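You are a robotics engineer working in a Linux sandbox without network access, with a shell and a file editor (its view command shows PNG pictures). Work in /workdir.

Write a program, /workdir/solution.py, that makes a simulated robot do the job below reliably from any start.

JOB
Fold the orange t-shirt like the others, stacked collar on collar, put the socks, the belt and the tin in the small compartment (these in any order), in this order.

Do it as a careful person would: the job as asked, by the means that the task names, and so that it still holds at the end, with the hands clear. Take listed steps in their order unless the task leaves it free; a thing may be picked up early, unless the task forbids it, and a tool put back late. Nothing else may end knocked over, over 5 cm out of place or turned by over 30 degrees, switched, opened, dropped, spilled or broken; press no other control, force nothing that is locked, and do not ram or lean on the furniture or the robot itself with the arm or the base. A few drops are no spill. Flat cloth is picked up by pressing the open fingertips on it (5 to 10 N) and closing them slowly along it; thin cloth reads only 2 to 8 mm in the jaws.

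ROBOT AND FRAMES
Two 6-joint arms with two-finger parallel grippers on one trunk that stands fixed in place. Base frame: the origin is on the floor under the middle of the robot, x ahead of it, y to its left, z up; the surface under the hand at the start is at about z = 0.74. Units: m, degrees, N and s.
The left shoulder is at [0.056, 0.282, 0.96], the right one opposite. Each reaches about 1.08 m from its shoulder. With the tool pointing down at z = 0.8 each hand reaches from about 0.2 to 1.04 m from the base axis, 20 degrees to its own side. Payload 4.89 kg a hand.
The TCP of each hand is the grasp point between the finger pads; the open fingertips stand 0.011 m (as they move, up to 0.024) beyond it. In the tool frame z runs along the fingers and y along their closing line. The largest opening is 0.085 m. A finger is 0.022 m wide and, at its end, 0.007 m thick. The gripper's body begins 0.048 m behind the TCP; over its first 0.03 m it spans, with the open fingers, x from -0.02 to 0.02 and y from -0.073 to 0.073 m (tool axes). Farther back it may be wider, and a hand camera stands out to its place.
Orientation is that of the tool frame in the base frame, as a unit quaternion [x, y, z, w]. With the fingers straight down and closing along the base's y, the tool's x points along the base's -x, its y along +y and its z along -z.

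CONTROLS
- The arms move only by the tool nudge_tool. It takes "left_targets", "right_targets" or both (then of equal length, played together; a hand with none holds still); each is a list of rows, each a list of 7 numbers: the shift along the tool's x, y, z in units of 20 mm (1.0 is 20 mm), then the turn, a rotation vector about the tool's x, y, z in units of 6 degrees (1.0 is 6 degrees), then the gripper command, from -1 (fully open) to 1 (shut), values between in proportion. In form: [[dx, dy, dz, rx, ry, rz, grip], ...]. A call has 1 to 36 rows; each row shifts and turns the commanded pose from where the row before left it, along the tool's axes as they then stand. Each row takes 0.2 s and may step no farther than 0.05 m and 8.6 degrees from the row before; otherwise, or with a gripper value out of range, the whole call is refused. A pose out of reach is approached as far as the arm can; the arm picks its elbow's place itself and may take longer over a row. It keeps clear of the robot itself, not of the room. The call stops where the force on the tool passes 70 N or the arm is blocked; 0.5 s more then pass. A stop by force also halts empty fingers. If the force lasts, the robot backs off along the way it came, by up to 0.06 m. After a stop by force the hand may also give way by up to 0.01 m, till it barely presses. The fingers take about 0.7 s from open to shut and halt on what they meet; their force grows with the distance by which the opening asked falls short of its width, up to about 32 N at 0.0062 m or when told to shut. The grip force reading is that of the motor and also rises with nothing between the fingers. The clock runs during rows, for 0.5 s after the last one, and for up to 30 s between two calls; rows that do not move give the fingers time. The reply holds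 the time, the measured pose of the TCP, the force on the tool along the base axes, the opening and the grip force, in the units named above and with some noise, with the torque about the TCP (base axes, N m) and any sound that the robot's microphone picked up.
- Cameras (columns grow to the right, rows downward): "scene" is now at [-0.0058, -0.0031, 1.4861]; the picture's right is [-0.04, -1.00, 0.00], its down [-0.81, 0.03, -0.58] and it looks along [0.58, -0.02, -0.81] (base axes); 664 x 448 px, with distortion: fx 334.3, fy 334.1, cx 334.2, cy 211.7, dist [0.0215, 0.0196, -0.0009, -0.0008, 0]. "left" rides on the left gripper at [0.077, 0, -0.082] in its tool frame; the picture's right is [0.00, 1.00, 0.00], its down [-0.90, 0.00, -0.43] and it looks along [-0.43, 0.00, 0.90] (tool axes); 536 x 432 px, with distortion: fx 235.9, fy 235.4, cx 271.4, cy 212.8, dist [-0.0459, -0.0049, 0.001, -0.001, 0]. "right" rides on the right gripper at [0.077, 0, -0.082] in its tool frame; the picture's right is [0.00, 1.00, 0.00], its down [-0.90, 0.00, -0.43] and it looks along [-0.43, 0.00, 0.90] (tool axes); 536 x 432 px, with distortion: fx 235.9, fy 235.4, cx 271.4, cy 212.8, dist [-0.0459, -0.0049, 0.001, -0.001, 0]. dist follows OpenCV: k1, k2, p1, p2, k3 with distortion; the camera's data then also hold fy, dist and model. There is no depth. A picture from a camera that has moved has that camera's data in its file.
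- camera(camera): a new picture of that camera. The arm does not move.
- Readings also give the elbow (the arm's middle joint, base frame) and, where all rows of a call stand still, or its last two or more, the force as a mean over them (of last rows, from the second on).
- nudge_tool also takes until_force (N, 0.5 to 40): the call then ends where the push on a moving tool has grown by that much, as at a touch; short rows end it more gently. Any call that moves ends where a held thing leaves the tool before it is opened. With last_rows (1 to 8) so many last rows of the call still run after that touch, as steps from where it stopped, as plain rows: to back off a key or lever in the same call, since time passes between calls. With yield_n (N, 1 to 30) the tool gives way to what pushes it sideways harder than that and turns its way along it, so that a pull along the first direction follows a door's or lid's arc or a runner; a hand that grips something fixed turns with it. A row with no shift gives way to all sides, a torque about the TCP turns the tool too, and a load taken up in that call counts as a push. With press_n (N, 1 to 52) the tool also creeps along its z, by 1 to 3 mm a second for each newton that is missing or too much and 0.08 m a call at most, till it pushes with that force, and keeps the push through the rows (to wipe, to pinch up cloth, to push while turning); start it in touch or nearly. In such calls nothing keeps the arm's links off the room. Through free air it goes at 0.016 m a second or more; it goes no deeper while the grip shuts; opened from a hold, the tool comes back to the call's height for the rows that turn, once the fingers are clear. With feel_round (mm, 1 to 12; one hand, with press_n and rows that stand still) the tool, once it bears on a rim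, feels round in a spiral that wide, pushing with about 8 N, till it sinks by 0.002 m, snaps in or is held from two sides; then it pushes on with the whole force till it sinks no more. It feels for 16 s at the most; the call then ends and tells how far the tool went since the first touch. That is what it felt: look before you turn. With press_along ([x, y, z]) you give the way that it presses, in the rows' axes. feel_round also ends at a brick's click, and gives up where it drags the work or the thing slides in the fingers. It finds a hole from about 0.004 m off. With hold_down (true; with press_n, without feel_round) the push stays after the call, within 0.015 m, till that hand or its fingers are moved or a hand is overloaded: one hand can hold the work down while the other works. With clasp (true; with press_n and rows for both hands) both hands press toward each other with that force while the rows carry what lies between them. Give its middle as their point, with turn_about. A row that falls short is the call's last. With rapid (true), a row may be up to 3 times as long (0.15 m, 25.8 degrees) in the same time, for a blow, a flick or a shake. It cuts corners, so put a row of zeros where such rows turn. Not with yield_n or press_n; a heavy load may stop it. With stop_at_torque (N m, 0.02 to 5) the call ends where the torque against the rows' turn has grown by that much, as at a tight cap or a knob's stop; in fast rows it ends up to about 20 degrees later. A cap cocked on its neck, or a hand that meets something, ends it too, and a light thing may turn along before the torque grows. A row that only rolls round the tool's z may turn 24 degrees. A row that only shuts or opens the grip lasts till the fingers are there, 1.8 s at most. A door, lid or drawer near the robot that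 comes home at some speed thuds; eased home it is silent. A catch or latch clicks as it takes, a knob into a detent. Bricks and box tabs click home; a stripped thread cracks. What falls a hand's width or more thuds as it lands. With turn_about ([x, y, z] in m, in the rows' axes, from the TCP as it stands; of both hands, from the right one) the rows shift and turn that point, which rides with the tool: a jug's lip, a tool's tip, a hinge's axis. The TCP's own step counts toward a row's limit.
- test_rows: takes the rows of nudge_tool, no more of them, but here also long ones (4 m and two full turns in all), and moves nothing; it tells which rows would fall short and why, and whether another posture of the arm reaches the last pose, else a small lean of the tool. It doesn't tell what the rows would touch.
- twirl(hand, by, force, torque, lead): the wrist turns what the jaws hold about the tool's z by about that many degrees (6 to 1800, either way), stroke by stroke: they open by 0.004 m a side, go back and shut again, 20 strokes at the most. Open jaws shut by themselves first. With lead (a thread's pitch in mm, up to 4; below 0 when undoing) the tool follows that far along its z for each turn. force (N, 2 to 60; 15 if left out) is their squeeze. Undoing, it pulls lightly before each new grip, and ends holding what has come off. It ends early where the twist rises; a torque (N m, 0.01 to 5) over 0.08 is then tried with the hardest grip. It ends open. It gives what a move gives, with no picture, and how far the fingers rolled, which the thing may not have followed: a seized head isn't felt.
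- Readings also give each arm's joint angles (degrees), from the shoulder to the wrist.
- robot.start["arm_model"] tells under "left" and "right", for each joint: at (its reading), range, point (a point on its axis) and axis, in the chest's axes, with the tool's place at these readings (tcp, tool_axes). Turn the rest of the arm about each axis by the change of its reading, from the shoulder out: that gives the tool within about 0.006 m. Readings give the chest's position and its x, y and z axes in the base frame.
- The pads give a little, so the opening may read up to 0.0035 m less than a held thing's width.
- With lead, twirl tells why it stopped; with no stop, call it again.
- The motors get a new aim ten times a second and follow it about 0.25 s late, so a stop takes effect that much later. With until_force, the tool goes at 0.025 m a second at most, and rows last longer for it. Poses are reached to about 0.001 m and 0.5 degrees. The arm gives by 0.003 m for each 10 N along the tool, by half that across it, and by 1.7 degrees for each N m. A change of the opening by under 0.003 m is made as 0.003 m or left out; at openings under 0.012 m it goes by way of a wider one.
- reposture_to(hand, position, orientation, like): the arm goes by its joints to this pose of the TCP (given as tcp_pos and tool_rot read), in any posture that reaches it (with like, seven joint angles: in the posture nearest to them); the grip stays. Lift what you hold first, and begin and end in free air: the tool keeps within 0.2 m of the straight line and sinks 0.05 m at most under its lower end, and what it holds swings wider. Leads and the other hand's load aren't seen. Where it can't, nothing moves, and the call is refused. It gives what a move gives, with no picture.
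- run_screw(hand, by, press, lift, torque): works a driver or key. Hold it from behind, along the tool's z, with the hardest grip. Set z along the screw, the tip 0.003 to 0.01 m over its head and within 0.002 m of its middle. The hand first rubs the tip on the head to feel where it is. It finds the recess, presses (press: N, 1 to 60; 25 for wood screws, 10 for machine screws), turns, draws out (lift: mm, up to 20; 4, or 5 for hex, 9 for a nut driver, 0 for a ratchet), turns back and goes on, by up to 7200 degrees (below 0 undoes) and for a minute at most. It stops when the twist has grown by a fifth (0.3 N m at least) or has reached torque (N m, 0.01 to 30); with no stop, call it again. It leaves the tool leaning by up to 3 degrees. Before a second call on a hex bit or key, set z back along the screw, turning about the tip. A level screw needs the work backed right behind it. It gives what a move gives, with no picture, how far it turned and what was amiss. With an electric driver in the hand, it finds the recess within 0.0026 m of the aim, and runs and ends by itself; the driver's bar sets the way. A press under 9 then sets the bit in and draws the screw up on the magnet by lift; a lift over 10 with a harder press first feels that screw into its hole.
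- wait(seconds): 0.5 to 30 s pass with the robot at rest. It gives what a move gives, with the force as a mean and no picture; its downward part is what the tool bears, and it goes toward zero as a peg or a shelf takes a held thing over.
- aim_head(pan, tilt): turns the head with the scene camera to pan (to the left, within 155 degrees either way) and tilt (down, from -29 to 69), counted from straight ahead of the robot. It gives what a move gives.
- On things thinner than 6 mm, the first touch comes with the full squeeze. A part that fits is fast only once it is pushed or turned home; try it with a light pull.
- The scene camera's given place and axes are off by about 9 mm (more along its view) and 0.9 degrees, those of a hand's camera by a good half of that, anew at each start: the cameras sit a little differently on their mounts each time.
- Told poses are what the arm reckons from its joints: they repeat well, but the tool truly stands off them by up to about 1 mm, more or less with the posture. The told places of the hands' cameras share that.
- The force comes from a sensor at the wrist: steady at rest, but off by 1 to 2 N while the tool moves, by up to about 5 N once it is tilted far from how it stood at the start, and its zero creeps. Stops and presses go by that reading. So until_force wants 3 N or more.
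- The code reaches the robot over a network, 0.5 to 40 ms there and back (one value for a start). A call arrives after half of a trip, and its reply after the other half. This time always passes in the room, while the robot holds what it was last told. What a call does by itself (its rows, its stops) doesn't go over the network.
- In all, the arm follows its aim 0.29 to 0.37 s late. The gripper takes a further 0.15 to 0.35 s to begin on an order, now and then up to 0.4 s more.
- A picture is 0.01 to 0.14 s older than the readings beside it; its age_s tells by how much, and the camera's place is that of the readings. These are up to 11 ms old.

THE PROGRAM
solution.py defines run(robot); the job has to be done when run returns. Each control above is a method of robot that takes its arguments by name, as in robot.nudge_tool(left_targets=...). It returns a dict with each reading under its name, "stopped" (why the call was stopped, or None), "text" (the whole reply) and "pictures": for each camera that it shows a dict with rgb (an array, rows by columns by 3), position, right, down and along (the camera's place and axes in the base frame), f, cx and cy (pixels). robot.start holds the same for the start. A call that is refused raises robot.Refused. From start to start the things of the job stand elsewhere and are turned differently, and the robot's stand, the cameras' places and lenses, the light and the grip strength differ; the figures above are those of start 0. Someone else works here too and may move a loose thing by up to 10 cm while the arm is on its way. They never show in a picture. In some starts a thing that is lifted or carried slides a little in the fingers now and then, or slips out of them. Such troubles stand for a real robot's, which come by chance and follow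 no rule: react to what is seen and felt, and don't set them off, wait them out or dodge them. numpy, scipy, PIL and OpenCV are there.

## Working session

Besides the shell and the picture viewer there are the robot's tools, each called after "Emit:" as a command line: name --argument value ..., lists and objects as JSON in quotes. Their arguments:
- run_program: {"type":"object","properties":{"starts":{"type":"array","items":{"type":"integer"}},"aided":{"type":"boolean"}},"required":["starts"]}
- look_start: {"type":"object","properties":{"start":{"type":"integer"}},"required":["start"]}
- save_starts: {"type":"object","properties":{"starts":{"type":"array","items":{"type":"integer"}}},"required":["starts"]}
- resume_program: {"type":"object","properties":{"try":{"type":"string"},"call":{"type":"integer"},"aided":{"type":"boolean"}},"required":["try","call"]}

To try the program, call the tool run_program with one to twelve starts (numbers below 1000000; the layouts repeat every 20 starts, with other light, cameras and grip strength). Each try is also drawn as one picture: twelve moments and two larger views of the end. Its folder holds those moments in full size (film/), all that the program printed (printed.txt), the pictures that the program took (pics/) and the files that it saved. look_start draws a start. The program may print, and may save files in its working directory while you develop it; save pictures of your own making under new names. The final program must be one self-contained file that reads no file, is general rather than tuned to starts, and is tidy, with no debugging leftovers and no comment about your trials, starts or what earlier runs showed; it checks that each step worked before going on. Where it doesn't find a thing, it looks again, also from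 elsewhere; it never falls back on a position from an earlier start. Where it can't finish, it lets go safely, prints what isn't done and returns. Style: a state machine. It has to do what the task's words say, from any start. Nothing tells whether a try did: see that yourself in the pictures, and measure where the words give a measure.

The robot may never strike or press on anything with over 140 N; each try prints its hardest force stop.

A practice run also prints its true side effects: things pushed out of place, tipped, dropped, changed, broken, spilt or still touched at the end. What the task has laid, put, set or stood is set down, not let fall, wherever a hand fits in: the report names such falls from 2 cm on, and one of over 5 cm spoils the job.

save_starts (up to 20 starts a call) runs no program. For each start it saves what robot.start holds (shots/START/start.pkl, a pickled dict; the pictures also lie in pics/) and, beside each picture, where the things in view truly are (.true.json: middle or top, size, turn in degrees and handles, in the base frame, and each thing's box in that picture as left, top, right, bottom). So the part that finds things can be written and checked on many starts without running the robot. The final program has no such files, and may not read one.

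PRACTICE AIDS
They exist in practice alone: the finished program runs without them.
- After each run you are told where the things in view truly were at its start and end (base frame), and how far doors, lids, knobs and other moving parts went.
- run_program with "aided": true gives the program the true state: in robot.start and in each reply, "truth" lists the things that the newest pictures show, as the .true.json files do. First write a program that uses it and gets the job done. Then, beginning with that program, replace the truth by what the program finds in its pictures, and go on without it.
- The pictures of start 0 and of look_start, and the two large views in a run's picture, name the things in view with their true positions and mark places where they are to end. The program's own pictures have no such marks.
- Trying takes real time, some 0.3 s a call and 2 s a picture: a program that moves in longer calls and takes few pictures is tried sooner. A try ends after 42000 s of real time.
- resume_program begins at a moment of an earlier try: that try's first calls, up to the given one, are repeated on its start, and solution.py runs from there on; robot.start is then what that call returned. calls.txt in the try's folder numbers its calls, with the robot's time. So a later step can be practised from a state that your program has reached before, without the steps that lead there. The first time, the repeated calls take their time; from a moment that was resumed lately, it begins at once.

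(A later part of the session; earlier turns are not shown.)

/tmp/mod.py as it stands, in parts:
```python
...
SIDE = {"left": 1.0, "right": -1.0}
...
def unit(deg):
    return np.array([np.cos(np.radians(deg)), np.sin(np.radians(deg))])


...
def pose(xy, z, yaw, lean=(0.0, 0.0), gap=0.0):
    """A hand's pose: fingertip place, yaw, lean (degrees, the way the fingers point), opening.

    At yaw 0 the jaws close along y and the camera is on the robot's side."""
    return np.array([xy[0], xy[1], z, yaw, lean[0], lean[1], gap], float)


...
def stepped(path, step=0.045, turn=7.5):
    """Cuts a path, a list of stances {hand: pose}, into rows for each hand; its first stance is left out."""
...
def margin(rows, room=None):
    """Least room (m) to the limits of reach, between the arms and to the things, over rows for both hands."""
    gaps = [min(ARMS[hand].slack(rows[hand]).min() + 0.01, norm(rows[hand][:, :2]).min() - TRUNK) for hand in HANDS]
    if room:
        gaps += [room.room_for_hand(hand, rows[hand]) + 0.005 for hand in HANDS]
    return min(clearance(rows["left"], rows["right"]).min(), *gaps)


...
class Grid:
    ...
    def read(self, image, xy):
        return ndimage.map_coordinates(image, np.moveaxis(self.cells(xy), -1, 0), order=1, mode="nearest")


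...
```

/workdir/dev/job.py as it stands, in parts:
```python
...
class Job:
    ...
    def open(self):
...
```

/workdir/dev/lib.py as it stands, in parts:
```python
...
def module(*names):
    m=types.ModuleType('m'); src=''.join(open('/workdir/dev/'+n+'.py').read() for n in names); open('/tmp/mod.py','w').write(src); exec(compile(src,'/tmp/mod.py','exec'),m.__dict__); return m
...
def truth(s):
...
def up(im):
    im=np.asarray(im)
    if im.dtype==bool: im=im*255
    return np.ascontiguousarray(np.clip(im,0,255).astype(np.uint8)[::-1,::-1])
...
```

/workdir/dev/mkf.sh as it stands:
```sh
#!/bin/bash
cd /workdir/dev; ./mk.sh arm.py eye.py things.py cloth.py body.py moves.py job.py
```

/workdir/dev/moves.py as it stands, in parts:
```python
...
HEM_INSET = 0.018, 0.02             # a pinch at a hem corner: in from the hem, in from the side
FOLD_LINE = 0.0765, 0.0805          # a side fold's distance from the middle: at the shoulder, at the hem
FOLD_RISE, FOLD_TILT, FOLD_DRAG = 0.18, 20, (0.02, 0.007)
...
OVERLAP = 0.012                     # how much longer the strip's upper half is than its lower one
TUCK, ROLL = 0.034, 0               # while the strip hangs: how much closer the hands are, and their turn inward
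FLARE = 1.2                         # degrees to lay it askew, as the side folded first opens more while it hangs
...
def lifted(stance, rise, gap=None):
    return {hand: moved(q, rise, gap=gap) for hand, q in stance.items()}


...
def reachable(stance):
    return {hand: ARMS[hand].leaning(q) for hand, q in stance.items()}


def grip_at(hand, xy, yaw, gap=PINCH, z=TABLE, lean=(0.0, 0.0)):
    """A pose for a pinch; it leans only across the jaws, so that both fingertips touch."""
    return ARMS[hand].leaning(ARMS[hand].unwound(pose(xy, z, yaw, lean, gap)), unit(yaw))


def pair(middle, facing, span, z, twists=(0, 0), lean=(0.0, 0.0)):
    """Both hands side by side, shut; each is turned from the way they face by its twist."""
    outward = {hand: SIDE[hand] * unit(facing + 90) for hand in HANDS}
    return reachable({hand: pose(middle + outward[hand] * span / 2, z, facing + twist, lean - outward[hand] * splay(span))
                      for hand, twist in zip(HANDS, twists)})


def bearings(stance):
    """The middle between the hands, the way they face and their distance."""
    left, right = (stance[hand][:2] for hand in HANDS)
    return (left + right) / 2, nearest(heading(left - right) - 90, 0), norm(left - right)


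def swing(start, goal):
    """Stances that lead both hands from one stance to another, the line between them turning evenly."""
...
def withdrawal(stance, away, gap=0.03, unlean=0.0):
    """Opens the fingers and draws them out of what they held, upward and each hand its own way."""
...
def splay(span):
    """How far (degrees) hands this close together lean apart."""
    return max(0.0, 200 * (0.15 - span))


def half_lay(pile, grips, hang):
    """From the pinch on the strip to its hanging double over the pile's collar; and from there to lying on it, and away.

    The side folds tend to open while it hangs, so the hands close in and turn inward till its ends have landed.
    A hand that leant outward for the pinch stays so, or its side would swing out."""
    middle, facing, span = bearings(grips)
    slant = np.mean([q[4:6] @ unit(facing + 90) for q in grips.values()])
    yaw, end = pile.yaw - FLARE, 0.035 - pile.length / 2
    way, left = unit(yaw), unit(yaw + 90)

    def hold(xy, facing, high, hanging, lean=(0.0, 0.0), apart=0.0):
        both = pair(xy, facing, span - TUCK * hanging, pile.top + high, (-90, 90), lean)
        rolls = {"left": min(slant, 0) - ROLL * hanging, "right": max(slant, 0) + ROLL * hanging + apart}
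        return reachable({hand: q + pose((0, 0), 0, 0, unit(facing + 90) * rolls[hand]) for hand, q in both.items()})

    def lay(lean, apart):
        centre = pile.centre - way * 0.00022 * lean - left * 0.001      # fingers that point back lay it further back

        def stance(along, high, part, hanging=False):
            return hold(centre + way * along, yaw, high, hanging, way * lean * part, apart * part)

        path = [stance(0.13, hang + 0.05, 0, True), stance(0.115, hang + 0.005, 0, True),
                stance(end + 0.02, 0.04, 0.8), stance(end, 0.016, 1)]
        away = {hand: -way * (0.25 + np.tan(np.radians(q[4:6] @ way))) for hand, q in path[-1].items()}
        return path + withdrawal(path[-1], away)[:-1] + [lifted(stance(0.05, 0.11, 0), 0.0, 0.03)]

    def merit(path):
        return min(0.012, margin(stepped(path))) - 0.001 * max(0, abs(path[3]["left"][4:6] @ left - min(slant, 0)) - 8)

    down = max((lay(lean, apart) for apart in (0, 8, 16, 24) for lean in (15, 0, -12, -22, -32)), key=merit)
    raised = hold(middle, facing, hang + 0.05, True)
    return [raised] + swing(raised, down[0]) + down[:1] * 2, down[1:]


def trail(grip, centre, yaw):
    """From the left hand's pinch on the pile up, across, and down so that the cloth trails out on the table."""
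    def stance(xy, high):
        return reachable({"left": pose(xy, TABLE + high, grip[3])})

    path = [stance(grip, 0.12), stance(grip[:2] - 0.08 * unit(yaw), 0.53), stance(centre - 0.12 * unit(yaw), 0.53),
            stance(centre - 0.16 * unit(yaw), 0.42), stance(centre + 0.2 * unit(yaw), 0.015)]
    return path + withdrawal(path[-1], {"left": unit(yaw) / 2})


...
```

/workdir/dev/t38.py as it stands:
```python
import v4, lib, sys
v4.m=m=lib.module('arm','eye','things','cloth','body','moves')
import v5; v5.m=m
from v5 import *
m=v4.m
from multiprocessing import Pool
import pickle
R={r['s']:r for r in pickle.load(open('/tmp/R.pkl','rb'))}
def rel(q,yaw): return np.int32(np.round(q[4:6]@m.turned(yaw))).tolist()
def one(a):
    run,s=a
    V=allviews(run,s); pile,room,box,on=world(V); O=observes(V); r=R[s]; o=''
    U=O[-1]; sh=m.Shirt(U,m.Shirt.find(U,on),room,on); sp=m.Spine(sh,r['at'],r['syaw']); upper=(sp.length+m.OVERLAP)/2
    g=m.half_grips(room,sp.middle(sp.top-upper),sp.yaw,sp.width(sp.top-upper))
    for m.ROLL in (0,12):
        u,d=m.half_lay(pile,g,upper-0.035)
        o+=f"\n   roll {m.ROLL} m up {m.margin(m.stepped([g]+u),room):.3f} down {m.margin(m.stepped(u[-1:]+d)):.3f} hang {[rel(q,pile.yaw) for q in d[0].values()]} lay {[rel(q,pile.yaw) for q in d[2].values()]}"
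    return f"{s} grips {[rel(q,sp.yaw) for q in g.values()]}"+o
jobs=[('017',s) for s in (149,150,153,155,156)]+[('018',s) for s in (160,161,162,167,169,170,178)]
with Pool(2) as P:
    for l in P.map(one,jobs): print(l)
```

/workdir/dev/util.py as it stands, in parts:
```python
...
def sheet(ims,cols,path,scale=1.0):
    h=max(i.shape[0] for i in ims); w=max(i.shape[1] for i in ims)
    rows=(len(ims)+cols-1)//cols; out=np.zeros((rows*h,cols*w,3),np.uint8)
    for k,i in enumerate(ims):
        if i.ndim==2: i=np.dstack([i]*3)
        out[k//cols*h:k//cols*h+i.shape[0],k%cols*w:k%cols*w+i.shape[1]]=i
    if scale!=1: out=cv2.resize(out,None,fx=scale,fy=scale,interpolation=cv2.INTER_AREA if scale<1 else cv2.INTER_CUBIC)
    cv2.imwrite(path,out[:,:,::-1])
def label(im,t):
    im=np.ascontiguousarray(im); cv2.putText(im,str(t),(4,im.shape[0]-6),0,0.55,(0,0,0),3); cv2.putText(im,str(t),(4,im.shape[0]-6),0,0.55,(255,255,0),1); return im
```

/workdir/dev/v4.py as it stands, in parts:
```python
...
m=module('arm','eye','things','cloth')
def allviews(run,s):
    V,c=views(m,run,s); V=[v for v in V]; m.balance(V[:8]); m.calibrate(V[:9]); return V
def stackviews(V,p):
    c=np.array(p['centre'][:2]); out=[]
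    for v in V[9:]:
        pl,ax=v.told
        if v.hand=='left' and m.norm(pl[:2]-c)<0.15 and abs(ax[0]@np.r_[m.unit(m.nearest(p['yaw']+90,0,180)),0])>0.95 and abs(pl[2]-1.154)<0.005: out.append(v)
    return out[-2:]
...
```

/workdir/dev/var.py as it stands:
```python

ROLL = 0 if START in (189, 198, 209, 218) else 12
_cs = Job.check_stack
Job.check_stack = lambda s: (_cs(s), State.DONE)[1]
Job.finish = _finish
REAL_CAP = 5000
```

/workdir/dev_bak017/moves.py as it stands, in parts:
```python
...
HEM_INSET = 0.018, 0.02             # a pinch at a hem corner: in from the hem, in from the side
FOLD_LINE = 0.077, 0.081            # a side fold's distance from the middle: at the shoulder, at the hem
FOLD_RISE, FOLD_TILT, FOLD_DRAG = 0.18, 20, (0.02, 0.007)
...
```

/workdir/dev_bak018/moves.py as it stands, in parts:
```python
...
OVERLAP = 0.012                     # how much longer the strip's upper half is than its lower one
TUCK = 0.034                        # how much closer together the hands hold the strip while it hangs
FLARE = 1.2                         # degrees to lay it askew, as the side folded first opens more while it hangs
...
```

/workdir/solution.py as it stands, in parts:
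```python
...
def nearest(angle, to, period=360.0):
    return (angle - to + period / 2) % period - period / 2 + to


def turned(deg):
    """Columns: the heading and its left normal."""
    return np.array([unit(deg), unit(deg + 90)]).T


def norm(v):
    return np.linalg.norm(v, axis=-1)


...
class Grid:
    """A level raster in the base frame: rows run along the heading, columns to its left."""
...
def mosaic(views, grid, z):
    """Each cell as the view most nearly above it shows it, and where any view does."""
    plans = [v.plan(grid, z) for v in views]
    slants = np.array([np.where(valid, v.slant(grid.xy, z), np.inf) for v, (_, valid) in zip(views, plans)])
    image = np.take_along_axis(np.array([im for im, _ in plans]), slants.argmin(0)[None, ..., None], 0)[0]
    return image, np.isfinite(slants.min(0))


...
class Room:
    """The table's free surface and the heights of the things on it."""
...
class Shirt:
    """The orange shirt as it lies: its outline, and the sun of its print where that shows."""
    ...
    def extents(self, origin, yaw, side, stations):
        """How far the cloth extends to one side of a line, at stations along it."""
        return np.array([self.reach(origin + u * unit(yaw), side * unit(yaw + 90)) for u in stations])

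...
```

Emit:
run_program --starts '[189,198,209,218,229,238,180,184,185,188,192,199]'

```text
start 189: the program ran to its end; ended at 159 s after 78 calls; force stops 0; side effects: none; picture: runs/019_start189/film.png
truly, at the start (base frame, m): orange t-shirt middle [0.426, -0.024, 0.774], its own corners (two of the hem, then the upper outer ends) [[0.506, -0.016, 0.742], [0.434, -0.028, 0.741], [0.377, 0.073, 0.741], [0.481, -0.1, 0.741]], the middle of its top edge [0.339, 0.0, 0.748], 20% lying open; socks middle [0.673, 0.376, 0.759], turned -91.0 degrees; small compartment top [0.547, 0.284, 0.744], turned -87.0 degrees; belt middle [0.672, 0.302, 0.756], turned -91.0 degrees; tin middle [0.671, 0.228, 0.754], turned -91.0 degrees; folded t-shirt middle [0.374, 0.275, 0.775], turned -87.0 degrees; pressing basket middle [0.675, -0.31, 0.79], turned -26.0 degrees; gift box middle [0.412, 0.278, 0.758], turned -87.0 degrees; folded t-shirt middle [0.378, 0.278, 0.754], turned -88.0 degrees; extras tray middle [0.672, 0.302, 0.744], turned -91.0 degrees
truly, at the end (base frame, m): orange t-shirt middle [0.362, 0.276, 0.804], its own corners (two of the hem, then the upper outer ends) [[0.433, 0.291, 0.789], [0.434, 0.248, 0.79], [0.419, 0.321, 0.81], [0.382, 0.334, 0.822]], the middle of its top edge [0.47, 0.275, 0.787], 24% lying open; socks middle [0.673, 0.376, 0.759], turned -91.0 degrees; small compartment top [0.547, 0.284, 0.744], turned -87.0 degrees; belt middle [0.672, 0.302, 0.756], turned -91.0 degrees; tin middle [0.671, 0.228, 0.754], turned -91.0 degrees; folded t-shirt middle [0.374, 0.275, 0.775], turned -87.0 degrees; gift box middle [0.412, 0.278, 0.758], turned -87.0 degrees; folded t-shirt middle [0.378, 0.278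, 0.754], turned -88.0 degrees; pressing basket middle [0.675, -0.31, 0.79], turned -26.0 degrees; extras tray middle [0.672, 0.302, 0.744], turned -91.0 degrees
Not done: not in the small compartment: the socks; not in the small compartment: the belt; not in the small compartment: the tin.

start 198: the program ran to its end; ended at 153 s after 78 calls; force stops 0; side effects: none; picture: runs/019_start198/film.png
truly, at the start (base frame, m): orange t-shirt middle [0.484, -0.007, 0.774], its own corners (two of the hem, then the upper outer ends) [[0.404, -0.014, 0.742], [0.476, -0.003, 0.741], [0.533, -0.104, 0.741], [0.429, 0.069, 0.741]], the middle of its top edge [0.571, -0.03, 0.748], 19% lying open; socks middle [0.724, 0.315, 0.759], turned -63.0 degrees; small compartment top [0.581, 0.258, 0.744], turned -89.0 degrees; belt middle [0.757, 0.249, 0.756], turned -63.0 degrees; tin middle [0.79, 0.182, 0.754], turned -63.0 degrees; pressing basket middle [0.62, -0.355, 0.79], turned -18.0 degrees; folded t-shirt middle [0.407, 0.254, 0.775], turned -89.0 degrees; gift box middle [0.445, 0.255, 0.758], turned -89.0 degrees; folded t-shirt middle [0.411, 0.255, 0.754], turned -90.0 degrees; extras tray middle [0.757, 0.249, 0.744], turned -63.0 degrees
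truly, at the end (base frame, m): orange t-shirt middle [0.396, 0.253, 0.803], its own corners (two of the hem, then the upper outer ends) [[0.475, 0.281, 0.789], [0.459, 0.212, 0.793], [0.458, 0.279, 0.812], [0.426, 0.3, 0.818]], the middle of its top edge [0.511, 0.247, 0.787], 26% lying open; socks middle [0.724, 0.315, 0.759], turned -63.0 degrees; small compartment top [0.581, 0.258, 0.744], turned -89.0 degrees; belt middle [0.757, 0.249, 0.756], turned -63.0 degrees; tin middle [0.79, 0.182, 0.754], turned -63.0 degrees; folded t-shirt middle [0.407, 0.254, 0.775], turned -89.0 degrees; folded t-shirt middle [0.411, 0.255, 0.754], turned -90.0 degrees; gift box middle [0.445, 0.255, 0.758], turned -89.0 degrees; pressing basket middle [0.62, -0.355, 0.79], turned -18.0 degrees
Not done: not in the small compartment: the socks; not in the small compartment: the belt; not in the small compartment: the tin.

start 209: the program ran to its end; ended at 144 s after 78 calls; force stops 0; side effects: none; picture: runs/019_start209/film.png
truly, at the start (base frame, m): orange t-shirt middle [0.426, -0.024, 0.774], its own corners (two of the hem, then the upper outer ends) [[0.506, -0.016, 0.742], [0.434, -0.028, 0.741], [0.377, 0.073, 0.741], [0.481, -0.1, 0.741]], the middle of its top edge [0.339, 0.0, 0.748], 20% lying open; socks middle [0.673, 0.376, 0.759], turned -91.0 degrees; small compartment top [0.547, 0.284, 0.744], turned -87.0 degrees; belt middle [0.672, 0.302, 0.756], turned -91.0 degrees; tin middle [0.671, 0.228, 0.754], turned -91.0 degrees; extras tray middle [0.672, 0.302, 0.744], turned -91.0 degrees; gift box middle [0.412, 0.278, 0.758], turned -87.0 degrees; pressing basket middle [0.675, -0.31, 0.79], turned -26.0 degrees; folded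 t-shirt middle [0.374, 0.275, 0.775], turned -87.0 degrees; folded t-shirt middle [0.378, 0.278, 0.754], turned -88.0 degrees
truly, at the end (base frame, m): orange t-shirt middle [0.366, 0.27, 0.804], its own corners (two of the hem, then the upper outer ends) [[0.434, 0.297, 0.791], [0.405, 0.248, 0.793], [0.432, 0.307, 0.807], [0.419, 0.25, 0.787]], the middle of its top edge [0.482, 0.27, 0.787], 27% lying open; socks middle [0.673, 0.376, 0.759], turned -91.0 degrees; small compartment top [0.547, 0.284, 0.744], turned -87.0 degrees; belt middle [0.672, 0.302, 0.756], turned -91.0 degrees; tin middle [0.671, 0.228, 0.754], turned -91.0 degrees; folded t-shirt middle [0.374, 0.275, 0.775], turned -87.0 degrees; gift box middle [0.412, 0.278, 0.758], turned -87.0 degrees; folded t-shirt middle [0.378, 0.278, 0.754], turned -88.0 degrees; pressing basket middle [0.675, -0.31, 0.79], turned -26.0 degrees; extras tray middle [0.672, 0.302, 0.744], turned -91.0 degrees
Not done: not in the small compartment: the socks; not in the small compartment: the belt; not in the small compartment: the tin.

start 218: the program ran to its end; ended at 143 s after 78 calls; force stops 0; side effects: none; picture: runs/019_start218/film.png
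truly, at the start (base frame, m): orange t-shirt middle [0.484, -0.007, 0.774], its own corners (two of the hem, then the upper outer ends) [[0.404, -0.014, 0.742], [0.476, -0.003, 0.741], [0.533, -0.104, 0.741], [0.429, 0.069, 0.741]], the middle of its top edge [0.571, -0.03, 0.748], 19% lying open; socks middle [0.724, 0.315, 0.759], turned -63.0 degrees; small compartment top [0.581, 0.258, 0.744], turned -89.0 degrees; belt middle [0.757, 0.249, 0.756], turned -63.0 degrees; tin middle [0.79, 0.182, 0.754], turned -63.0 degrees; gift box middle [0.445, 0.255, 0.758], turned -89.0 degrees; folded t-shirt middle [0.407, 0.254, 0.775], turned -89.0 degrees; extras tray middle [0.757, 0.249, 0.744], turned -63.0 degrees; folded t-shirt middle [0.411, 0.255, 0.754], turned -90.0 degrees; pressing basket middle [0.62, -0.355, 0.79], turned -18.0 degrees
truly, at the end (base frame, m): orange t-shirt middle [0.391, 0.255, 0.804], its own corners (two of the hem, then the upper outer ends) [[0.454, 0.253, 0.798], [0.443, 0.246, 0.797], [0.446, 0.294, 0.812], [0.415, 0.291, 0.809]], the middle of its top edge [0.509, 0.251, 0.787], 25% lying open; socks middle [0.724, 0.315, 0.759], turned -63.0 degrees; small compartment top [0.581, 0.258, 0.744], turned -89.0 degrees; belt middle [0.757, 0.249, 0.756], turned -63.0 degrees; tin middle [0.79, 0.182, 0.754], turned -63.0 degrees; folded t-shirt middle [0.407, 0.254, 0.775], turned -89.0 degrees; folded t-shirt middle [0.411, 0.255, 0.754], turned -90.0 degrees; gift box middle [0.445, 0.255, 0.758], turned -89.0 degrees; pressing basket middle [0.62, -0.355, 0.79], turned -18.0 degrees
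Not done: not in the small compartment: the socks; not in the small compartment: the belt; not in the small compartment: the tin.

start 229: the program ran to its end; ended at 152 s after 78 calls; force stops 0; side effects: none; picture: runs/019_start229/film.png
truly, at the start (base frame, m): orange t-shirt middle [0.426, -0.024, 0.774], its own corners (two of the hem, then the upper outer ends) [[0.506, -0.016, 0.742], [0.434, -0.028, 0.741], [0.377, 0.073, 0.741], [0.481, -0.1, 0.741]], the middle of its top edge [0.339, 0.0, 0.748], 20% lying open; socks middle [0.673, 0.376, 0.759], turned -91.0 degrees; small compartment top [0.547, 0.284, 0.744], turned -87.0 degrees; belt middle [0.672, 0.302, 0.756], turned -91.0 degrees; tin middle [0.671, 0.228, 0.754], turned -91.0 degrees; pressing basket middle [0.675, -0.31, 0.79], turned -26.0 degrees; extras tray middle [0.672, 0.302, 0.744], turned -91.0 degrees; gift box middle [0.412, 0.278, 0.758], turned -87.0 degrees; folded t-shirt middle [0.374, 0.275, 0.775], turned -87.0 degrees; folded t-shirt middle [0.378, 0.278, 0.754], turned -88.0 degrees
truly, at the end (base frame, m): orange t-shirt middle [0.371, 0.275, 0.807], its own corners (two of the hem, then the upper outer ends) [[0.453, 0.326, 0.787], [0.41, 0.26, 0.787], [0.436, 0.283, 0.808], [0.425, 0.256, 0.803]], the middle of its top edge [0.488, 0.268, 0.787], 26% lying open; socks middle [0.673, 0.376, 0.759], turned -91.0 degrees; small compartment top [0.547, 0.284, 0.744], turned -87.0 degrees; belt middle [0.672, 0.302, 0.756], turned -91.0 degrees; tin middle [0.671, 0.228, 0.754], turned -91.0 degrees; folded t-shirt middle [0.374, 0.275, 0.775], turned -87.0 degrees; gift box middle [0.412, 0.278, 0.758], turned -87.0 degrees;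 folded t-shirt middle [0.378, 0.278, 0.754], turned -88.0 degrees; pressing basket middle [0.675, -0.31, 0.79], turned -26.0 degrees; extras tray middle [0.672, 0.302, 0.744], turned -91.0 degrees
Not done: not in the small compartment: the socks; not in the small compartment: the belt; not in the small compartment: the tin.

start 238: the program ran to its end; ended at 149 s after 78 calls; force stops 0; side effects: none; picture: runs/019_start238/film.png
truly, at the start (base frame, m): orange t-shirt middle [0.484, -0.007, 0.774], its own corners (two of the hem, then the upper outer ends) [[0.404, -0.014, 0.742], [0.476, -0.003, 0.741], [0.533, -0.104, 0.741], [0.429, 0.069, 0.741]], the middle of its top edge [0.571, -0.03, 0.748], 19% lying open; socks middle [0.724, 0.315, 0.759], turned -63.0 degrees; small compartment top [0.581, 0.258, 0.744], turned -89.0 degrees; belt middle [0.757, 0.249, 0.756], turned -63.0 degrees; tin middle [0.79, 0.182, 0.754], turned -63.0 degrees; folded t-shirt middle [0.407, 0.254, 0.775], turned -89.0 degrees; gift box middle [0.445, 0.255, 0.758], turned -89.0 degrees; folded t-shirt middle [0.411, 0.255, 0.754], turned -90.0 degrees; extras tray middle [0.757, 0.249, 0.744], turned -63.0 degrees; pressing basket middle [0.62, -0.355, 0.79], turned -18.0 degrees
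truly, at the end (base frame, m): orange t-shirt middle [0.39, 0.256, 0.803], its own corners (two of the hem, then the upper outer ends) [[0.467, 0.262, 0.796], [0.442, 0.249, 0.794], [0.433, 0.298, 0.817], [0.419, 0.317, 0.812]], the middle of its top edge [0.505, 0.252, 0.787], 26% lying open; socks middle [0.724, 0.315, 0.759], turned -63.0 degrees; small compartment top [0.581, 0.258, 0.744], turned -89.0 degrees; belt middle [0.757, 0.249, 0.756], turned -63.0 degrees; tin middle [0.79, 0.182, 0.754], turned -63.0 degrees; folded t-shirt middle [0.407, 0.254, 0.775], turned -89.0 degrees; folded t-shirt middle [0.411, 0.255, 0.754], turned -90.0 degrees; gift box middle [0.445, 0.255, 0.758], turned -89.0 degrees; pressing basket middle [0.62, -0.355, 0.79], turned -18.0 degrees
Not done: not in the small compartment: the socks; not in the small compartment: the belt; not in the small compartment: the tin.

start 180: the program ran to its end; ended at 142 s after 78 calls; force stops 0; side effects: none; picture: runs/019_start180/film.png
truly, at the start (base frame, m): orange t-shirt middle [0.434, -0.057, 0.774], its own corners (two of the hem, then the upper outer ends) [[0.354, -0.064, 0.742], [0.426, -0.053, 0.741], [0.483, -0.154, 0.741], [0.379, 0.019, 0.741]], the middle of its top edge [0.521, -0.08, 0.748], 19% lying open; socks middle [0.668, 0.226, 0.759], turned -63.0 degrees; small compartment top [0.546, 0.36, 0.744], turned -83.0 degrees; belt middle [0.702, 0.16, 0.756], turned -63.0 degrees; tin middle [0.735, 0.094, 0.754], turned -63.0 degrees; extras tray middle [0.702, 0.16, 0.744], turned -63.0 degrees; pressing basket middle [0.685, -0.382, 0.79], turned 19.0 degrees; gift box middle [0.411, 0.345, 0.758], turned -83.0 degrees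; folded t-shirt middle [0.374, 0.34, 0.775], turned -83.0 degrees; folded t-shirt middle [0.377, 0.345, 0.754], turned -84.0 degrees
truly, at the end (base frame, m): orange t-shirt middle [0.359, 0.337, 0.802], its own corners (two of the hem, then the upper outer ends) [[0.412, 0.366, 0.787], [0.419, 0.324, 0.8], [0.414, 0.384, 0.809], [0.394, 0.326, 0.806]], the middle of its top edge [0.474, 0.352, 0.787], 27% lying open; socks middle [0.668, 0.226, 0.759], turned -63.0 degrees; small compartment top [0.546, 0.36, 0.744], turned -83.0 degrees; belt middle [0.702, 0.16, 0.756], turned -63.0 degrees; tin middle [0.735, 0.094, 0.754], turned -63.0 degrees; folded t-shirt middle [0.373, 0.34, 0.775], turned -83.0 degrees; gift box middle [0.411, 0.345, 0.758], turned -83.0 degrees; folded t-shirt middle [0.377, 0.345, 0.754], turned -84.0 degrees; pressing basket middle [0.685, -0.382, 0.79], turned 19.0 degrees; extras tray middle [0.702, 0.16, 0.744], turned -63.0 degrees
Not done: not in the small compartment: the socks; not in the small compartment: the belt; not in the small compartment: the tin.

start 184: the program ran to its end; ended at 150 s after 78 calls; force stops 0; side effects: none; picture: runs/019_start184/film.png
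truly, at the start (base frame, m): orange t-shirt middle [0.526, -0.024, 0.774], its own corners (two of the hem, then the upper outer ends) [[0.606, -0.016, 0.742], [0.534, -0.028, 0.741], [0.477, 0.073, 0.741], [0.581, -0.1, 0.741]], the middle of its top edge [0.439, 0.0, 0.748], 20% lying open; socks middle [0.798, 0.436, 0.759], turned -97.0 degrees; small compartment top [0.641, 0.336, 0.744], turned -85.0 degrees; belt middle [0.789, 0.363, 0.756], turned -97.0 degrees; tin middle [0.779, 0.289, 0.754], turned -97.0 degrees; folded t-shirt middle [0.468, 0.32, 0.775], turned -85.0 degrees; gift box middle [0.506, 0.324, 0.758], turned -85.0 degrees; folded t-shirt middle [0.472, 0.324, 0.754], turned -86.0 degrees; extras tray middle [0.789, 0.363, 0.744], turned -97.0 degrees; pressing basket middle [0.732, -0.31, 0.79], turned 0.0 degrees
truly, at the end (base frame, m): orange t-shirt middle [0.451, 0.319, 0.804], its own corners (two of the hem, then the upper outer ends) [[0.523, 0.328, 0.792], [0.509, 0.304, 0.793], [0.507, 0.363, 0.809], [0.487, 0.358, 0.814]], the middle of its top edge [0.563, 0.323, 0.787], 25% lying open; socks middle [0.798, 0.436, 0.759], turned -97.0 degrees; small compartment top [0.641, 0.336, 0.744], turned -85.0 degrees; belt middle [0.789, 0.363, 0.756], turned -97.0 degrees; tin middle [0.779, 0.289, 0.754], turned -97.0 degrees; folded t-shirt middle [0.468, 0.32, 0.775], turned -85.0 degrees; folded t-shirt middle [0.472, 0.324, 0.754], turned -86.0 degrees; gift box middle [0.506, 0.324, 0.758], turned -85.0 degrees; pressing basket middle [0.732, -0.31, 0.79], turned 0.0 degrees
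Not done: not in the small compartment: the socks; not in the small compartment: the belt; not in the small compartment: the tin.

start 185: the program ran to its end; ended at 147 s after 78 calls; force stops 0; side effects: none; picture: runs/019_start185/film.png
truly, at the start (base frame, m): orange t-shirt middle [0.584, -0.107, 0.774], its own corners (two of the hem, then the upper outer ends) [[0.504, -0.115, 0.742], [0.576, -0.103, 0.741], [0.633, -0.204, 0.741], [0.529, -0.031, 0.741]], the middle of its top edge [0.671, -0.13, 0.748], 19% lying open; socks middle [0.806, 0.251, 0.759], turned -87.0 degrees; small compartment top [0.695, 0.283, 0.744], turned -88.0 degrees; belt middle [0.81, 0.177, 0.756], turned -87.0 degrees; tin middle [0.814, 0.103, 0.754], turned -87.0 degrees; folded t-shirt middle [0.522, 0.275, 0.775], turned -87.0 degrees; folded t-shirt middle [0.526, 0.278, 0.754], turned -88.0 degrees; gift box middle [0.56, 0.278, 0.758], turned -88.0 degrees; pressing basket middle [0.786, -0.448, 0.79], turned 29.0 degrees
truly, at the end (base frame, m): orange t-shirt middle [0.505, 0.278, 0.803], its own corners (two of the hem, then the upper outer ends) [[0.564, 0.28, 0.787], [0.573, 0.255, 0.794], [0.56, 0.319, 0.81], [0.522, 0.338, 0.816]], the middle of its top edge [0.621, 0.281, 0.787], 27% lying open; socks middle [0.806, 0.251, 0.759], turned -87.0 degrees; small compartment top [0.695, 0.283, 0.744], turned -88.0 degrees; belt middle [0.81, 0.177, 0.756], turned -87.0 degrees; tin middle [0.814, 0.103, 0.754], turned -87.0 degrees; folded t-shirt middle [0.522, 0.275, 0.775], turned -87.0 degrees; folded t-shirt middle [0.526, 0.278, 0.754], turned -88.0 degrees; gift box middle [0.56, 0.278, 0.758], turned -88.0 degrees
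Not done: not in the small compartment: the socks; not in the small compartment: the belt; not in the small compartment: the tin.

start 188: the program ran to its end; ended at 134 s after 78 calls; force stops 0; side effects: none; picture: runs/019_start188/film.png
truly, at the start (base frame, m): orange t-shirt middle [0.484, -0.057, 0.774], its own corners (two of the hem, then the upper outer ends) [[0.404, -0.064, 0.742], [0.476, -0.053, 0.741], [0.533, -0.154, 0.741], [0.429, 0.019, 0.741]], the middle of its top edge [0.571, -0.08, 0.748], 19% lying open; socks middle [0.751, 0.28, 0.759], turned -91.0 degrees; small compartment top [0.593, 0.31, 0.744], turned -95.0 degrees; belt middle [0.75, 0.206, 0.756], turned -91.0 degrees; tin middle [0.748, 0.132, 0.754], turned -91.0 degrees; pressing basket middle [0.708, -0.455, 0.79], turned -5.0 degrees; gift box middle [0.458, 0.321, 0.758], turned -95.0 degrees; folded t-shirt middle [0.42, 0.323, 0.775], turned -94.0 degrees; extras tray middle [0.75, 0.206, 0.744], turned -91.0 degrees; folded t-shirt middle [0.421, 0.32, 0.754], turned -95.0 degrees
truly, at the end (base frame, m): orange t-shirt middle [0.407, 0.322, 0.802], its own corners (two of the hem, then the upper outer ends) [[0.481, 0.338, 0.788], [0.46, 0.289, 0.791], [0.48, 0.344, 0.802], [0.433, 0.301, 0.815]], the middle of its top edge [0.522, 0.319, 0.787], 28% lying open; socks middle [0.751, 0.28, 0.759], turned -91.0 degrees; small compartment top [0.593, 0.31, 0.744], turned -95.0 degrees; belt middle [0.75, 0.206, 0.756], turned -91.0 degrees; tin middle [0.748, 0.132, 0.754], turned -91.0 degrees; folded t-shirt middle [0.419, 0.323, 0.775], turned -94.0 degrees; folded t-shirt middle [0.421, 0.32, 0.754], turned -95.0 degrees;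 gift box middle [0.458, 0.321, 0.758], turned -95.0 degrees; pressing basket middle [0.708, -0.455, 0.79], turned -5.0 degrees
Not done: not in the small compartment: the socks; not in the small compartment: the belt; not in the small compartment: the tin.

start 192: the program ran to its end; ended at 151 s after 78 calls; force stops 0; side effects: none; picture: runs/019_start192/film.png
truly, at the start (base frame, m): orange t-shirt middle [0.426, 0.026, 0.774], its own corners (two of the hem, then the upper outer ends) [[0.506, 0.034, 0.742], [0.434, 0.022, 0.741], [0.377, 0.123, 0.741], [0.481, -0.05, 0.741]], the middle of its top edge [0.339, 0.05, 0.748], 20% lying open; socks middle [0.678, 0.413, 0.759], turned -104.0 degrees; small compartment top [0.537, 0.368, 0.744], turned -91.0 degrees; belt middle [0.661, 0.341, 0.756], turned -104.0 degrees; tin middle [0.644, 0.269, 0.754], turned -104.0 degrees; extras tray middle [0.661, 0.341, 0.744], turned -104.0 degrees; pressing basket middle [0.529, -0.315, 0.79], turned -15.0 degrees; gift box middle [0.402, 0.371, 0.758], turned -91.0 degrees; folded t-shirt middle [0.364, 0.371, 0.775], turned -91.0 degrees; folded t-shirt middle [0.366, 0.37, 0.754], turned -92.0 degrees
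truly, at the end (base frame, m): orange t-shirt middle [0.352, 0.37, 0.805], its own corners (two of the hem, then the upper outer ends) [[0.427, 0.36, 0.791], [0.396, 0.34, 0.788], [0.393, 0.427, 0.805], [0.386, 0.325, 0.798]], the middle of its top edge [0.459, 0.365, 0.787], 24% lying open; socks middle [0.678, 0.413, 0.759], turned -104.0 degrees; small compartment top [0.537, 0.368, 0.744], turned -91.0 degrees; belt middle [0.661, 0.341, 0.756], turned -104.0 degrees; tin middle [0.644, 0.269, 0.754], turned -104.0 degrees; pressing basket middle [0.529, -0.315, 0.79], turned -15.0 degrees; folded t-shirt middle [0.364, 0.371, 0.775], turned -91.0 degrees; gift box middle [0.402, 0.371, 0.758], turned -91.0 degrees; folded t-shirt middle [0.366, 0.37, 0.754], turned -92.0 degrees; extras tray middle [0.661, 0.341, 0.744], turned -104.0 degrees
Not done: the shirt does not lie neatly folded on the pile; not in the small compartment: the socks; not in the small compartment: the belt; not in the small compartment: the tin.

start 199: the program ran to its end; ended at 143 s after 78 calls; force stops 0; side effects: none; picture: runs/019_start199/film.png
truly, at the start (base frame, m): orange t-shirt middle [0.476, -0.074, 0.774], its own corners (two of the hem, then the upper outer ends) [[0.556, -0.066, 0.742], [0.484, -0.078, 0.741], [0.427, 0.023, 0.741], [0.531, -0.15, 0.741]], the middle of its top edge [0.388, -0.05, 0.748], 20% lying open; socks middle [0.71, 0.325, 0.759], turned -92.0 degrees; small compartment top [0.601, 0.313, 0.744], turned -94.0 degrees; belt middle [0.708, 0.251, 0.756], turned -92.0 degrees; tin middle [0.705, 0.177, 0.754], turned -92.0 degrees; folded t-shirt middle [0.427, 0.323, 0.775], turned -93.0 degrees; gift box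 middle [0.465, 0.321, 0.758], turned -94.0 degrees; extras tray middle [0.708, 0.251, 0.744], turned -92.0 degrees; folded t-shirt middle [0.429, 0.321, 0.754], turned -94.0 degrees; pressing basket middle [0.603, -0.385, 0.79], turned 3.0 degrees
truly, at the end (base frame, m): orange t-shirt middle [0.416, 0.324, 0.805], its own corners (two of the hem, then the upper outer ends) [[0.485, 0.317, 0.791], [0.477, 0.287, 0.793], [0.487, 0.343, 0.813], [0.421, 0.317, 0.821]], the middle of its top edge [0.522, 0.315, 0.787], 24% lying open; socks middle [0.71, 0.325, 0.759], turned -92.0 degrees; small compartment top [0.601, 0.313, 0.744], turned -94.0 degrees; belt middle [0.708, 0.251, 0.756], turned -92.0 degrees; tin middle [0.705, 0.177, 0.754], turned -92.0 degrees; folded t-shirt middle [0.427, 0.323, 0.775], turned -93.0 degrees; folded t-shirt middle [0.429, 0.321, 0.754], turned -94.0 degrees; gift box middle [0.465, 0.321, 0.758], turned -94.0 degrees; pressing basket middle [0.603, -0.385, 0.79], turned 3.0 degrees; extras tray middle [0.708, 0.251, 0.744], turned -92.0 degrees
Not done: not in the small compartment: the socks; not in the small compartment: the belt; not in the small compartment: the tin.
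```

```bash
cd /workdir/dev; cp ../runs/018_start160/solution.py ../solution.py
cat > t39.py <<'E'
from v4 import *
run=sys.argv[1]; ims=[]; f=lambda a:' '.join(f'{1000*x:3.0f}' for x in np.ravel(a))
for s in sys.argv[2:]:
    V=allviews(run,s); p=truth(int(s))['folded t-shirt']; W=stackviews(V,p); room=m.Room(V[:9])
    yaw=m.nearest(p['yaw']+90,0,180); c=np.array(p['centre'][:2]); E=[]; size=np.array([0.229,0.189])
    for v,side in zip(W,(1,-1)):
        sh=m.Shirt([v],c,room,lambda xy:m.norm(xy-c)<0.2,0.79,0.25,0.55); E.append(sh.extents(c,yaw,side,np.array([-0.09,-0.05,0,0.04,0.07])))
    sh=m.Shirt(W,c,room,lambda xy:m.norm(xy-c)<0.2,0.796,0.25,0.55); r=(sh.ring-c)@m.turned(yaw)
    print(s,'L',f(E[0]),'| R',f(E[1]),'| misfit',f([r.min(0)+size/2,r.max(0)-size/2,np.ptp(r,axis=0)-size]),'fill %.2f'%(sh.area/np.prod(np.ptp(r,axis=0))))
    g=m.Grid(c,(0.16,0.16),0.001,yaw); im=np.uint8(np.clip(m.mosaic(W,g,0.80)[0],0,255)); a=np.int32(g.middle-size/2/g.cell); b=np.int32(g.middle+size/2/g.cell); cv2.rectangle(im,tuple(a[::-1].tolist()),tuple(b[::-1].tolist()),(0,0,255),1); ims.append(label(up(im),s))
sheet(ims,4,'/tmp/a.png')
E
python3 t39.py 019 189 198 209 218 229 238 180 184 185 188 192 199
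```

```text
189 L  76  74  79  85  85 | R  81  80  85  85  85 | misfit  -2   7  -2  -8   1 -16 fill 0.89
198 L  78  76  87  88  88 | R  83  88  87  90  84 | misfit  -4   4   2  -6   6 -10 fill 0.88
209 L  76  78  81  87  91 | R  92  93  95  99  97 | misfit  -2  -4   7  -4  10   0 fill 0.89
218 L  78  76  79  84  86 | R  83  82  79  82  80 | misfit -12   8   2 -10  14 -18 fill 0.89
229 L  77  77  81  89  87 | R  86  86  89  90  89 | misfit   6   5   7  -5   1  -9 fill 0.91
238 L  79  77  83  88  91 | R  87  82  81  80  78 | misfit -12   4  -2  -4  11  -8 fill 0.87
180 L  81  82  86  93  93 | R  83  84  90  91  94 | misfit -11   1  -0  -0  10  -1 fill 0.88
184 L  81  80  79  81  81 | R  88  87  85  91  91 | misfit  -6   3  -6 -13   0 -16 fill 0.92
185 L  84  86  92  99 101 | R  79  83  89  89  91 | misfit -13   3  -4   6   9   4 fill 0.87
188 L  84  86  91  96  95 | R  94  93  97  96  94 | misfit  -6  -3   1   1   7   4 fill 0.91
192 L  75  72  75  76  76 | R  83  79  81  80  80 | misfit   1  11  -2 -17  -3 -28 fill 0.92
199 L  79  81  83  87  89 | R  80  81  81  83  79 | misfit   6  10  -1  -5  -7 -15 fill 0.90
```

View /tmp/a.png

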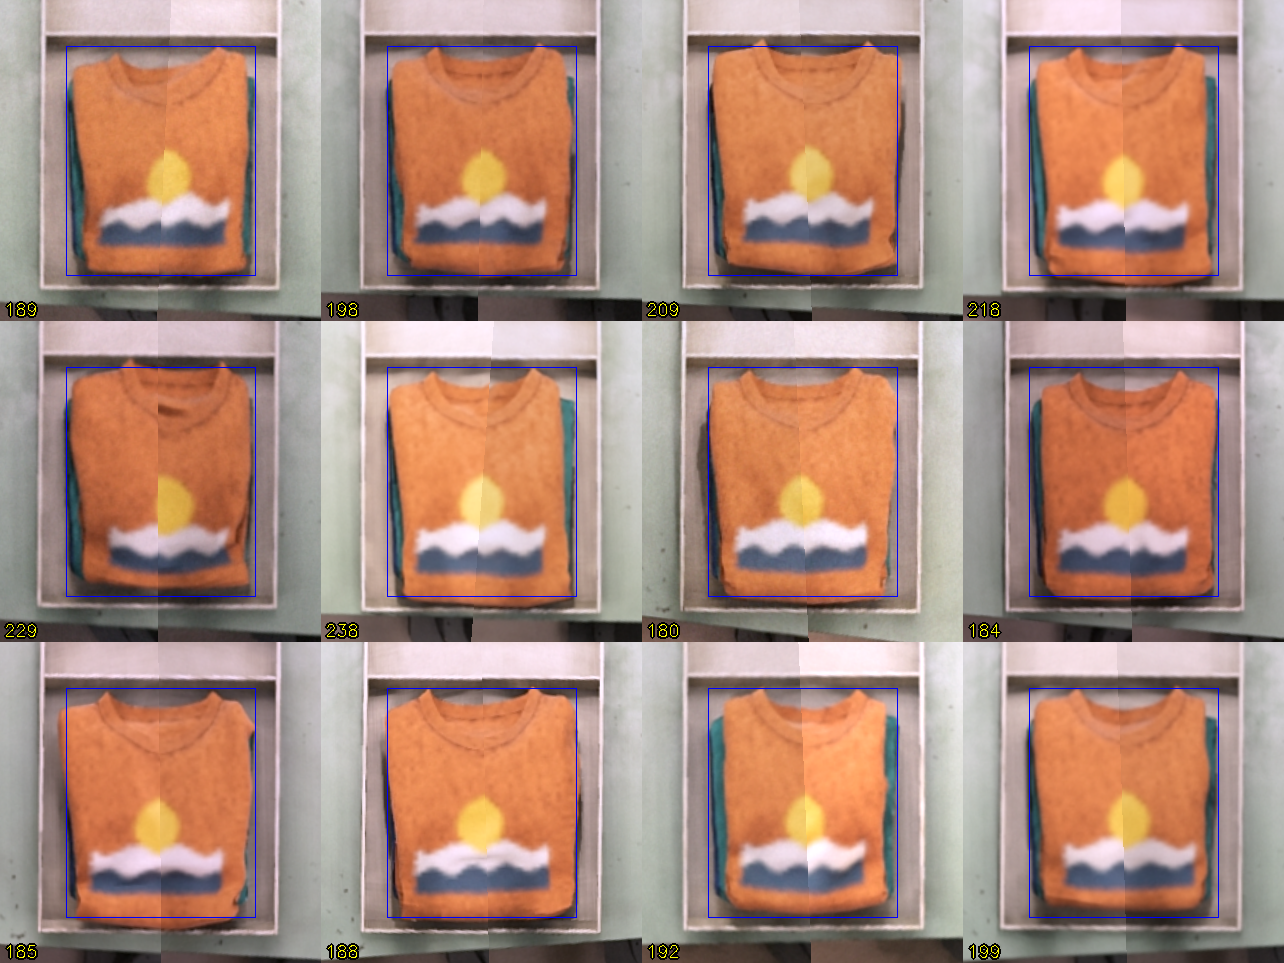

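```bash
cd /workdir/dev; python3 - <<'E'
def sub(f,a,b):
    s=open(f).read(); assert s.count(a)==1,(f,a,s.count(a)); open(f,'w').write(s.replace(a,b))
s=open('moves.py').read(); a=s.index('def half_lay('); b=s.index('def trail(')
s=s[:a]+'''def half_lay(pile, grips, hang):
    """From the pinch on the strip to its hanging double over the pile's collar; and from there to lying on it, and away.

    The side folds tend to open while it hangs, so the hands are closer together till its ends have landed,
    and they keep the sideways slant with which they took it."""
    middle, facing, span = bearings(grips)
    slant = np.mean([q[4:6] @ unit(facing + 90) for q in grips.values()])
    yaw, end = pile.yaw - FLARE, 0.035 - pile.length / 2
    way, left = unit(yaw), unit(yaw + 90)

    def lay(lean, apart):
        centre = pile.centre - way * 0.00022 * lean - left * 0.001      # fingers that point back lay it further back

        def stance(along, high, part, closer=0.0):
            both = pair(centre + way * along, yaw, span - closer, pile.top + high, (-90, 90), way * lean * part + left * slant)
            return reachable({**both, "right": both["right"] + pose((0, 0), 0, 0, left * apart * part)})

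        path = [stance(0.13, hang + 0.05, 0, TUCK), stance(0.115, hang + 0.005, 0, TUCK),
                stance(end + 0.02, 0.04, 0.8), stance(end, 0.016, 1)]
        away = {hand: -way * (0.25 + np.tan(np.radians(q[4:6] @ way))) for hand, q in path[-1].items()}
        return path + withdrawal(path[-1], away)[:-1] + [lifted(stance(0.05, 0.11, 0), 0.0, 0.03)]

    def merit(path):
        return min(0.012, margin(stepped(path))) - 0.001 * max(0, abs(path[3]["left"][4:6] @ left - slant) - 8)

    down = max((lay(lean, apart) for apart in (0, 8, 16, 24) for lean in (15, 0, -12, -22, -32)), key=merit)
    raised = pair(middle, facing, span - TUCK, down[0]["left"][2], (-90, 90), unit(facing + 90) * slant)
    return [raised] + swing(raised, down[0]) + down[:1] * 2, down[1:]


'''+s[b:]
open('moves.py','w').write(s)
sub('moves.py','TUCK, ROLL = 0.034, 0               # while the strip hangs: how much closer the hands are, and their turn inward','TUCK = 0.034                        # how much closer together the hands hold the strip while it hangs')
sub('moves.py','FOLD_LINE = 0.0765, 0.0805          #','FOLD_LINE = 0.077, 0.081            #')
sub('t38.py','for m.ROLL in (0,12):','for m.ROLL in (0,):')
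E
echo "" > var.py; python3 t38.py
cat > t40.py <<'E'
import lib, numpy as np, types
m=lib.module('arm','eye','things','cloth','body','moves')
for k in range(20):
    p=lib.truth(k)['folded t-shirt']; pile=types.SimpleNamespace(centre=np.array(p['centre'][:2]),yaw=m.nearest(p['yaw']+90,0,180),length=.229,top=.786); o=f"{k:2d} {pile.centre}"
    for lean in (0,-8,-16,8,16):
        span=.135; g={h:m.grip_at(h,np.array([.55,0])+m.SIDE[h]*span/2*np.array([0,1]),-90*m.SIDE[h],.07,lean=np.array([0,1])*(lean-m.SIDE[h]*m.splay(span))) for h in m.HANDS}
        u,d=m.half_lay(pile,g,.185); o+=f" | {lean}: {m.margin(m.stepped([g]+u)):.3f} {m.margin(m.stepped(u[-1:]+d)):.3f} {max(m.norm(q[4:6]) for s in u+d for q in s.values()):.0f}"
    print(o)
E
python3 t40.py
```

```text
149 grips [[0, -20], [0, -12]]
   roll 0 m up 0.023 down 0.023 hang [[-1, -26], [0, -6]] lay [[-12, -19], [-12, -12]]
150 grips [[0, -10], [0, -6]]
   roll 0 m up 0.019 down 0.014 hang [[0, -17], [17, 22]] lay [[-22, -10], [-12, 2]]
153 grips [[0, -3], [0, 3]]
   roll 0 m up 0.020 down 0.019 hang [[0, -9], [25, 26]] lay [[15, -3], [15, 2]]
155 grips [[0, -2], [0, 2]]
   roll 0 m up 0.020 down 0.018 hang [[0, -9], [17, 21]] lay [[-12, -2], [-12, 11]]
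156 grips [[0, -3], [0, 3]]
   roll 0 m up 0.020 down 0.020 hang [[0, -10], [0, 10]] lay [[-12, -3], [-12, 3]]
160 grips [[0, -5], [0, 5]]
   roll 0 m up 0.020 down 0.020 hang [[0, -12], [0, 12]] lay [[-12, -4], [-12, 5]]
161 grips [[0, -19], [0, -13]]
   roll 0 m up 0.021 down 0.017 hang [[-1, -26], [7, 0]] lay [[-12, -19], [-12, -13]]
162 grips [[0, -3], [0, 3]]
   roll 0 m up 0.020 down 0.018 hang [[0, -10], [5, 13]] lay [[15, -3], [15, 3]]
167 grips [[0, -3], [0, 3]]
   roll 0 m up 0.020 down 0.014 hang [[0, -10], [0, 10]] lay [[-2, -1], [0, 3]]
169 grips [[0, -19], [0, -13]]
   roll 0 m up 0.023 down 0.023 hang [[-1, -26], [0, -6]] lay [[-12, -19], [-12, -13]]
170 grips [[0, -13], [0, -3]]
   roll 0 m up 0.019 down 0.018 hang [[0, -19], [22, 19]] lay [[-22, -12], [-12, 4]]
178 grips [[0, -20], [0, -12]]
   roll 0 m up 0.023 down 0.013 hang [[-1, -27], [0, -5]] lay [[-3, -15], [0, -12]]
 0 [0.374 0.34 ] | 0: 0.020 0.020 12 | -8: 0.021 0.021 18 | -16: 0.020 0.019 29 | 8: 0.021 0.021 18 | 16: 0.023 0.018 26
 1 [0.531 0.314] | 0: 0.020 0.020 10 | -8: 0.021 0.014 18 | -16: 0.022 0.015 26 | 8: 0.021 0.020 19 | 16: 0.023 0.023 26
 2 [0.541 0.304] | 0: 0.020 0.020 18 | -8: 0.021 0.021 19 | -16: 0.019 0.020 26 | 8: 0.018 0.021 22 | 16: 0.022 0.023 26
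 3 [0.388 0.353] | 0: 0.020 0.020 12 | -8: 0.020 0.021 18 | -16: 0.019 0.014 26 | 8: 0.021 0.013 18 | 16: 0.023 0.020 26
 4 [0.468 0.32 ] | 0: 0.020 0.020 10 | -8: 0.019 0.018 18 | -16: 0.023 0.021 26 | 8: 0.021 0.021 18 | 16: 0.023 0.018 26
 5 [0.522 0.275] | 0: 0.020 0.020 15 | -8: 0.019 0.021 19 | -16: 0.020 0.023 26 | 8: 0.021 0.021 19 | 16: 0.023 0.023 26
 6 [0.389 0.31 ] | 0: 0.020 0.020 12 | -8: 0.021 0.021 18 | -16: 0.020 0.015 26 | 8: 0.021 0.014 18 | 16: 0.023 0.018 26
 7 [0.374 0.214] | 0: 0.020 0.015 10 | -8: 0.021 0.012 18 | -16: 0.023 0.023 26 | 8: 0.021 0.020 18 | 16: 0.023 0.023 26
 8 [0.42  0.323] | 0: 0.020 0.019 10 | -8: 0.021 0.021 18 | -16: 0.020 0.020 29 | 8: 0.021 0.021 18 | 16: 0.023 0.022 26
 9 [0.374 0.275] | 0: 0.020 0.020 12 | -8: 0.021 0.021 18 | -16: 0.023 0.023 26 | 8: 0.021 0.013 18 | 16: 0.023 0.019 26
10 [0.378 0.5  ] | 0: 0.020 0.010 34 | -8: 0.020 0.017 34 | -16: 0.023 0.019 37 | 8: 0.020 0.016 34 | 16: 0.021 0.014 34
11 [0.532 0.288] | 0: 0.020 0.020 15 | -8: 0.021 0.018 19 | -16: 0.023 0.017 26 | 8: 0.021 0.021 19 | 16: 0.023 0.023 26
12 [0.363 0.371] | 0: 0.020 0.012 12 | -8: 0.019 0.015 25 | -16: 0.019 0.006 37 | 8: 0.021 0.021 18 | 16: 0.023 0.020 26
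13 [0.537 0.449] | 0: 0.020 0.019 43 | -8: 0.021 0.018 46 | -16: 0.020 0.017 43 | 8: 0.019 0.020 43 | 16: 0.022 0.018 44
14 [0.427 0.34 ] | 0: 0.020 0.014 10 | -8: 0.019 0.018 18 | -16: 0.020 0.017 29 | 8: 0.021 0.021 18 | 16: 0.023 0.023 26
15 [0.376 0.502] | 0: 0.018 0.009 32 | -8: 0.021 0.017 34 | -16: 0.023 0.020 37 | 8: 0.019 0.013 32 | 16: 0.022 0.020 35
16 [0.379 0.215] | 0: 0.020 0.015 10 | -8: 0.021 0.021 18 | -16: 0.023 0.018 26 | 8: 0.021 0.021 18 | 16: 0.023 0.018 26
17 [0.471 0.298] | 0: 0.020 0.020 10 | -8: 0.018 0.021 18 | -16: 0.019 0.018 26 | 8: 0.021 0.013 19 | 16: 0.023 0.018 26
18 [0.407 0.254] | 0: 0.020 0.013 10 | -8: 0.021 0.015 18 | -16: 0.023 0.015 26 | 8: 0.021 0.021 18 | 16: 0.023 0.023 26
19 [0.427 0.323] | 0: 0.020 0.020 10 | -8: 0.021 0.021 18 | -16: 0.023 0.014 26 | 8: 0.021 0.021 18 | 16: 0.023 0.023 26
```

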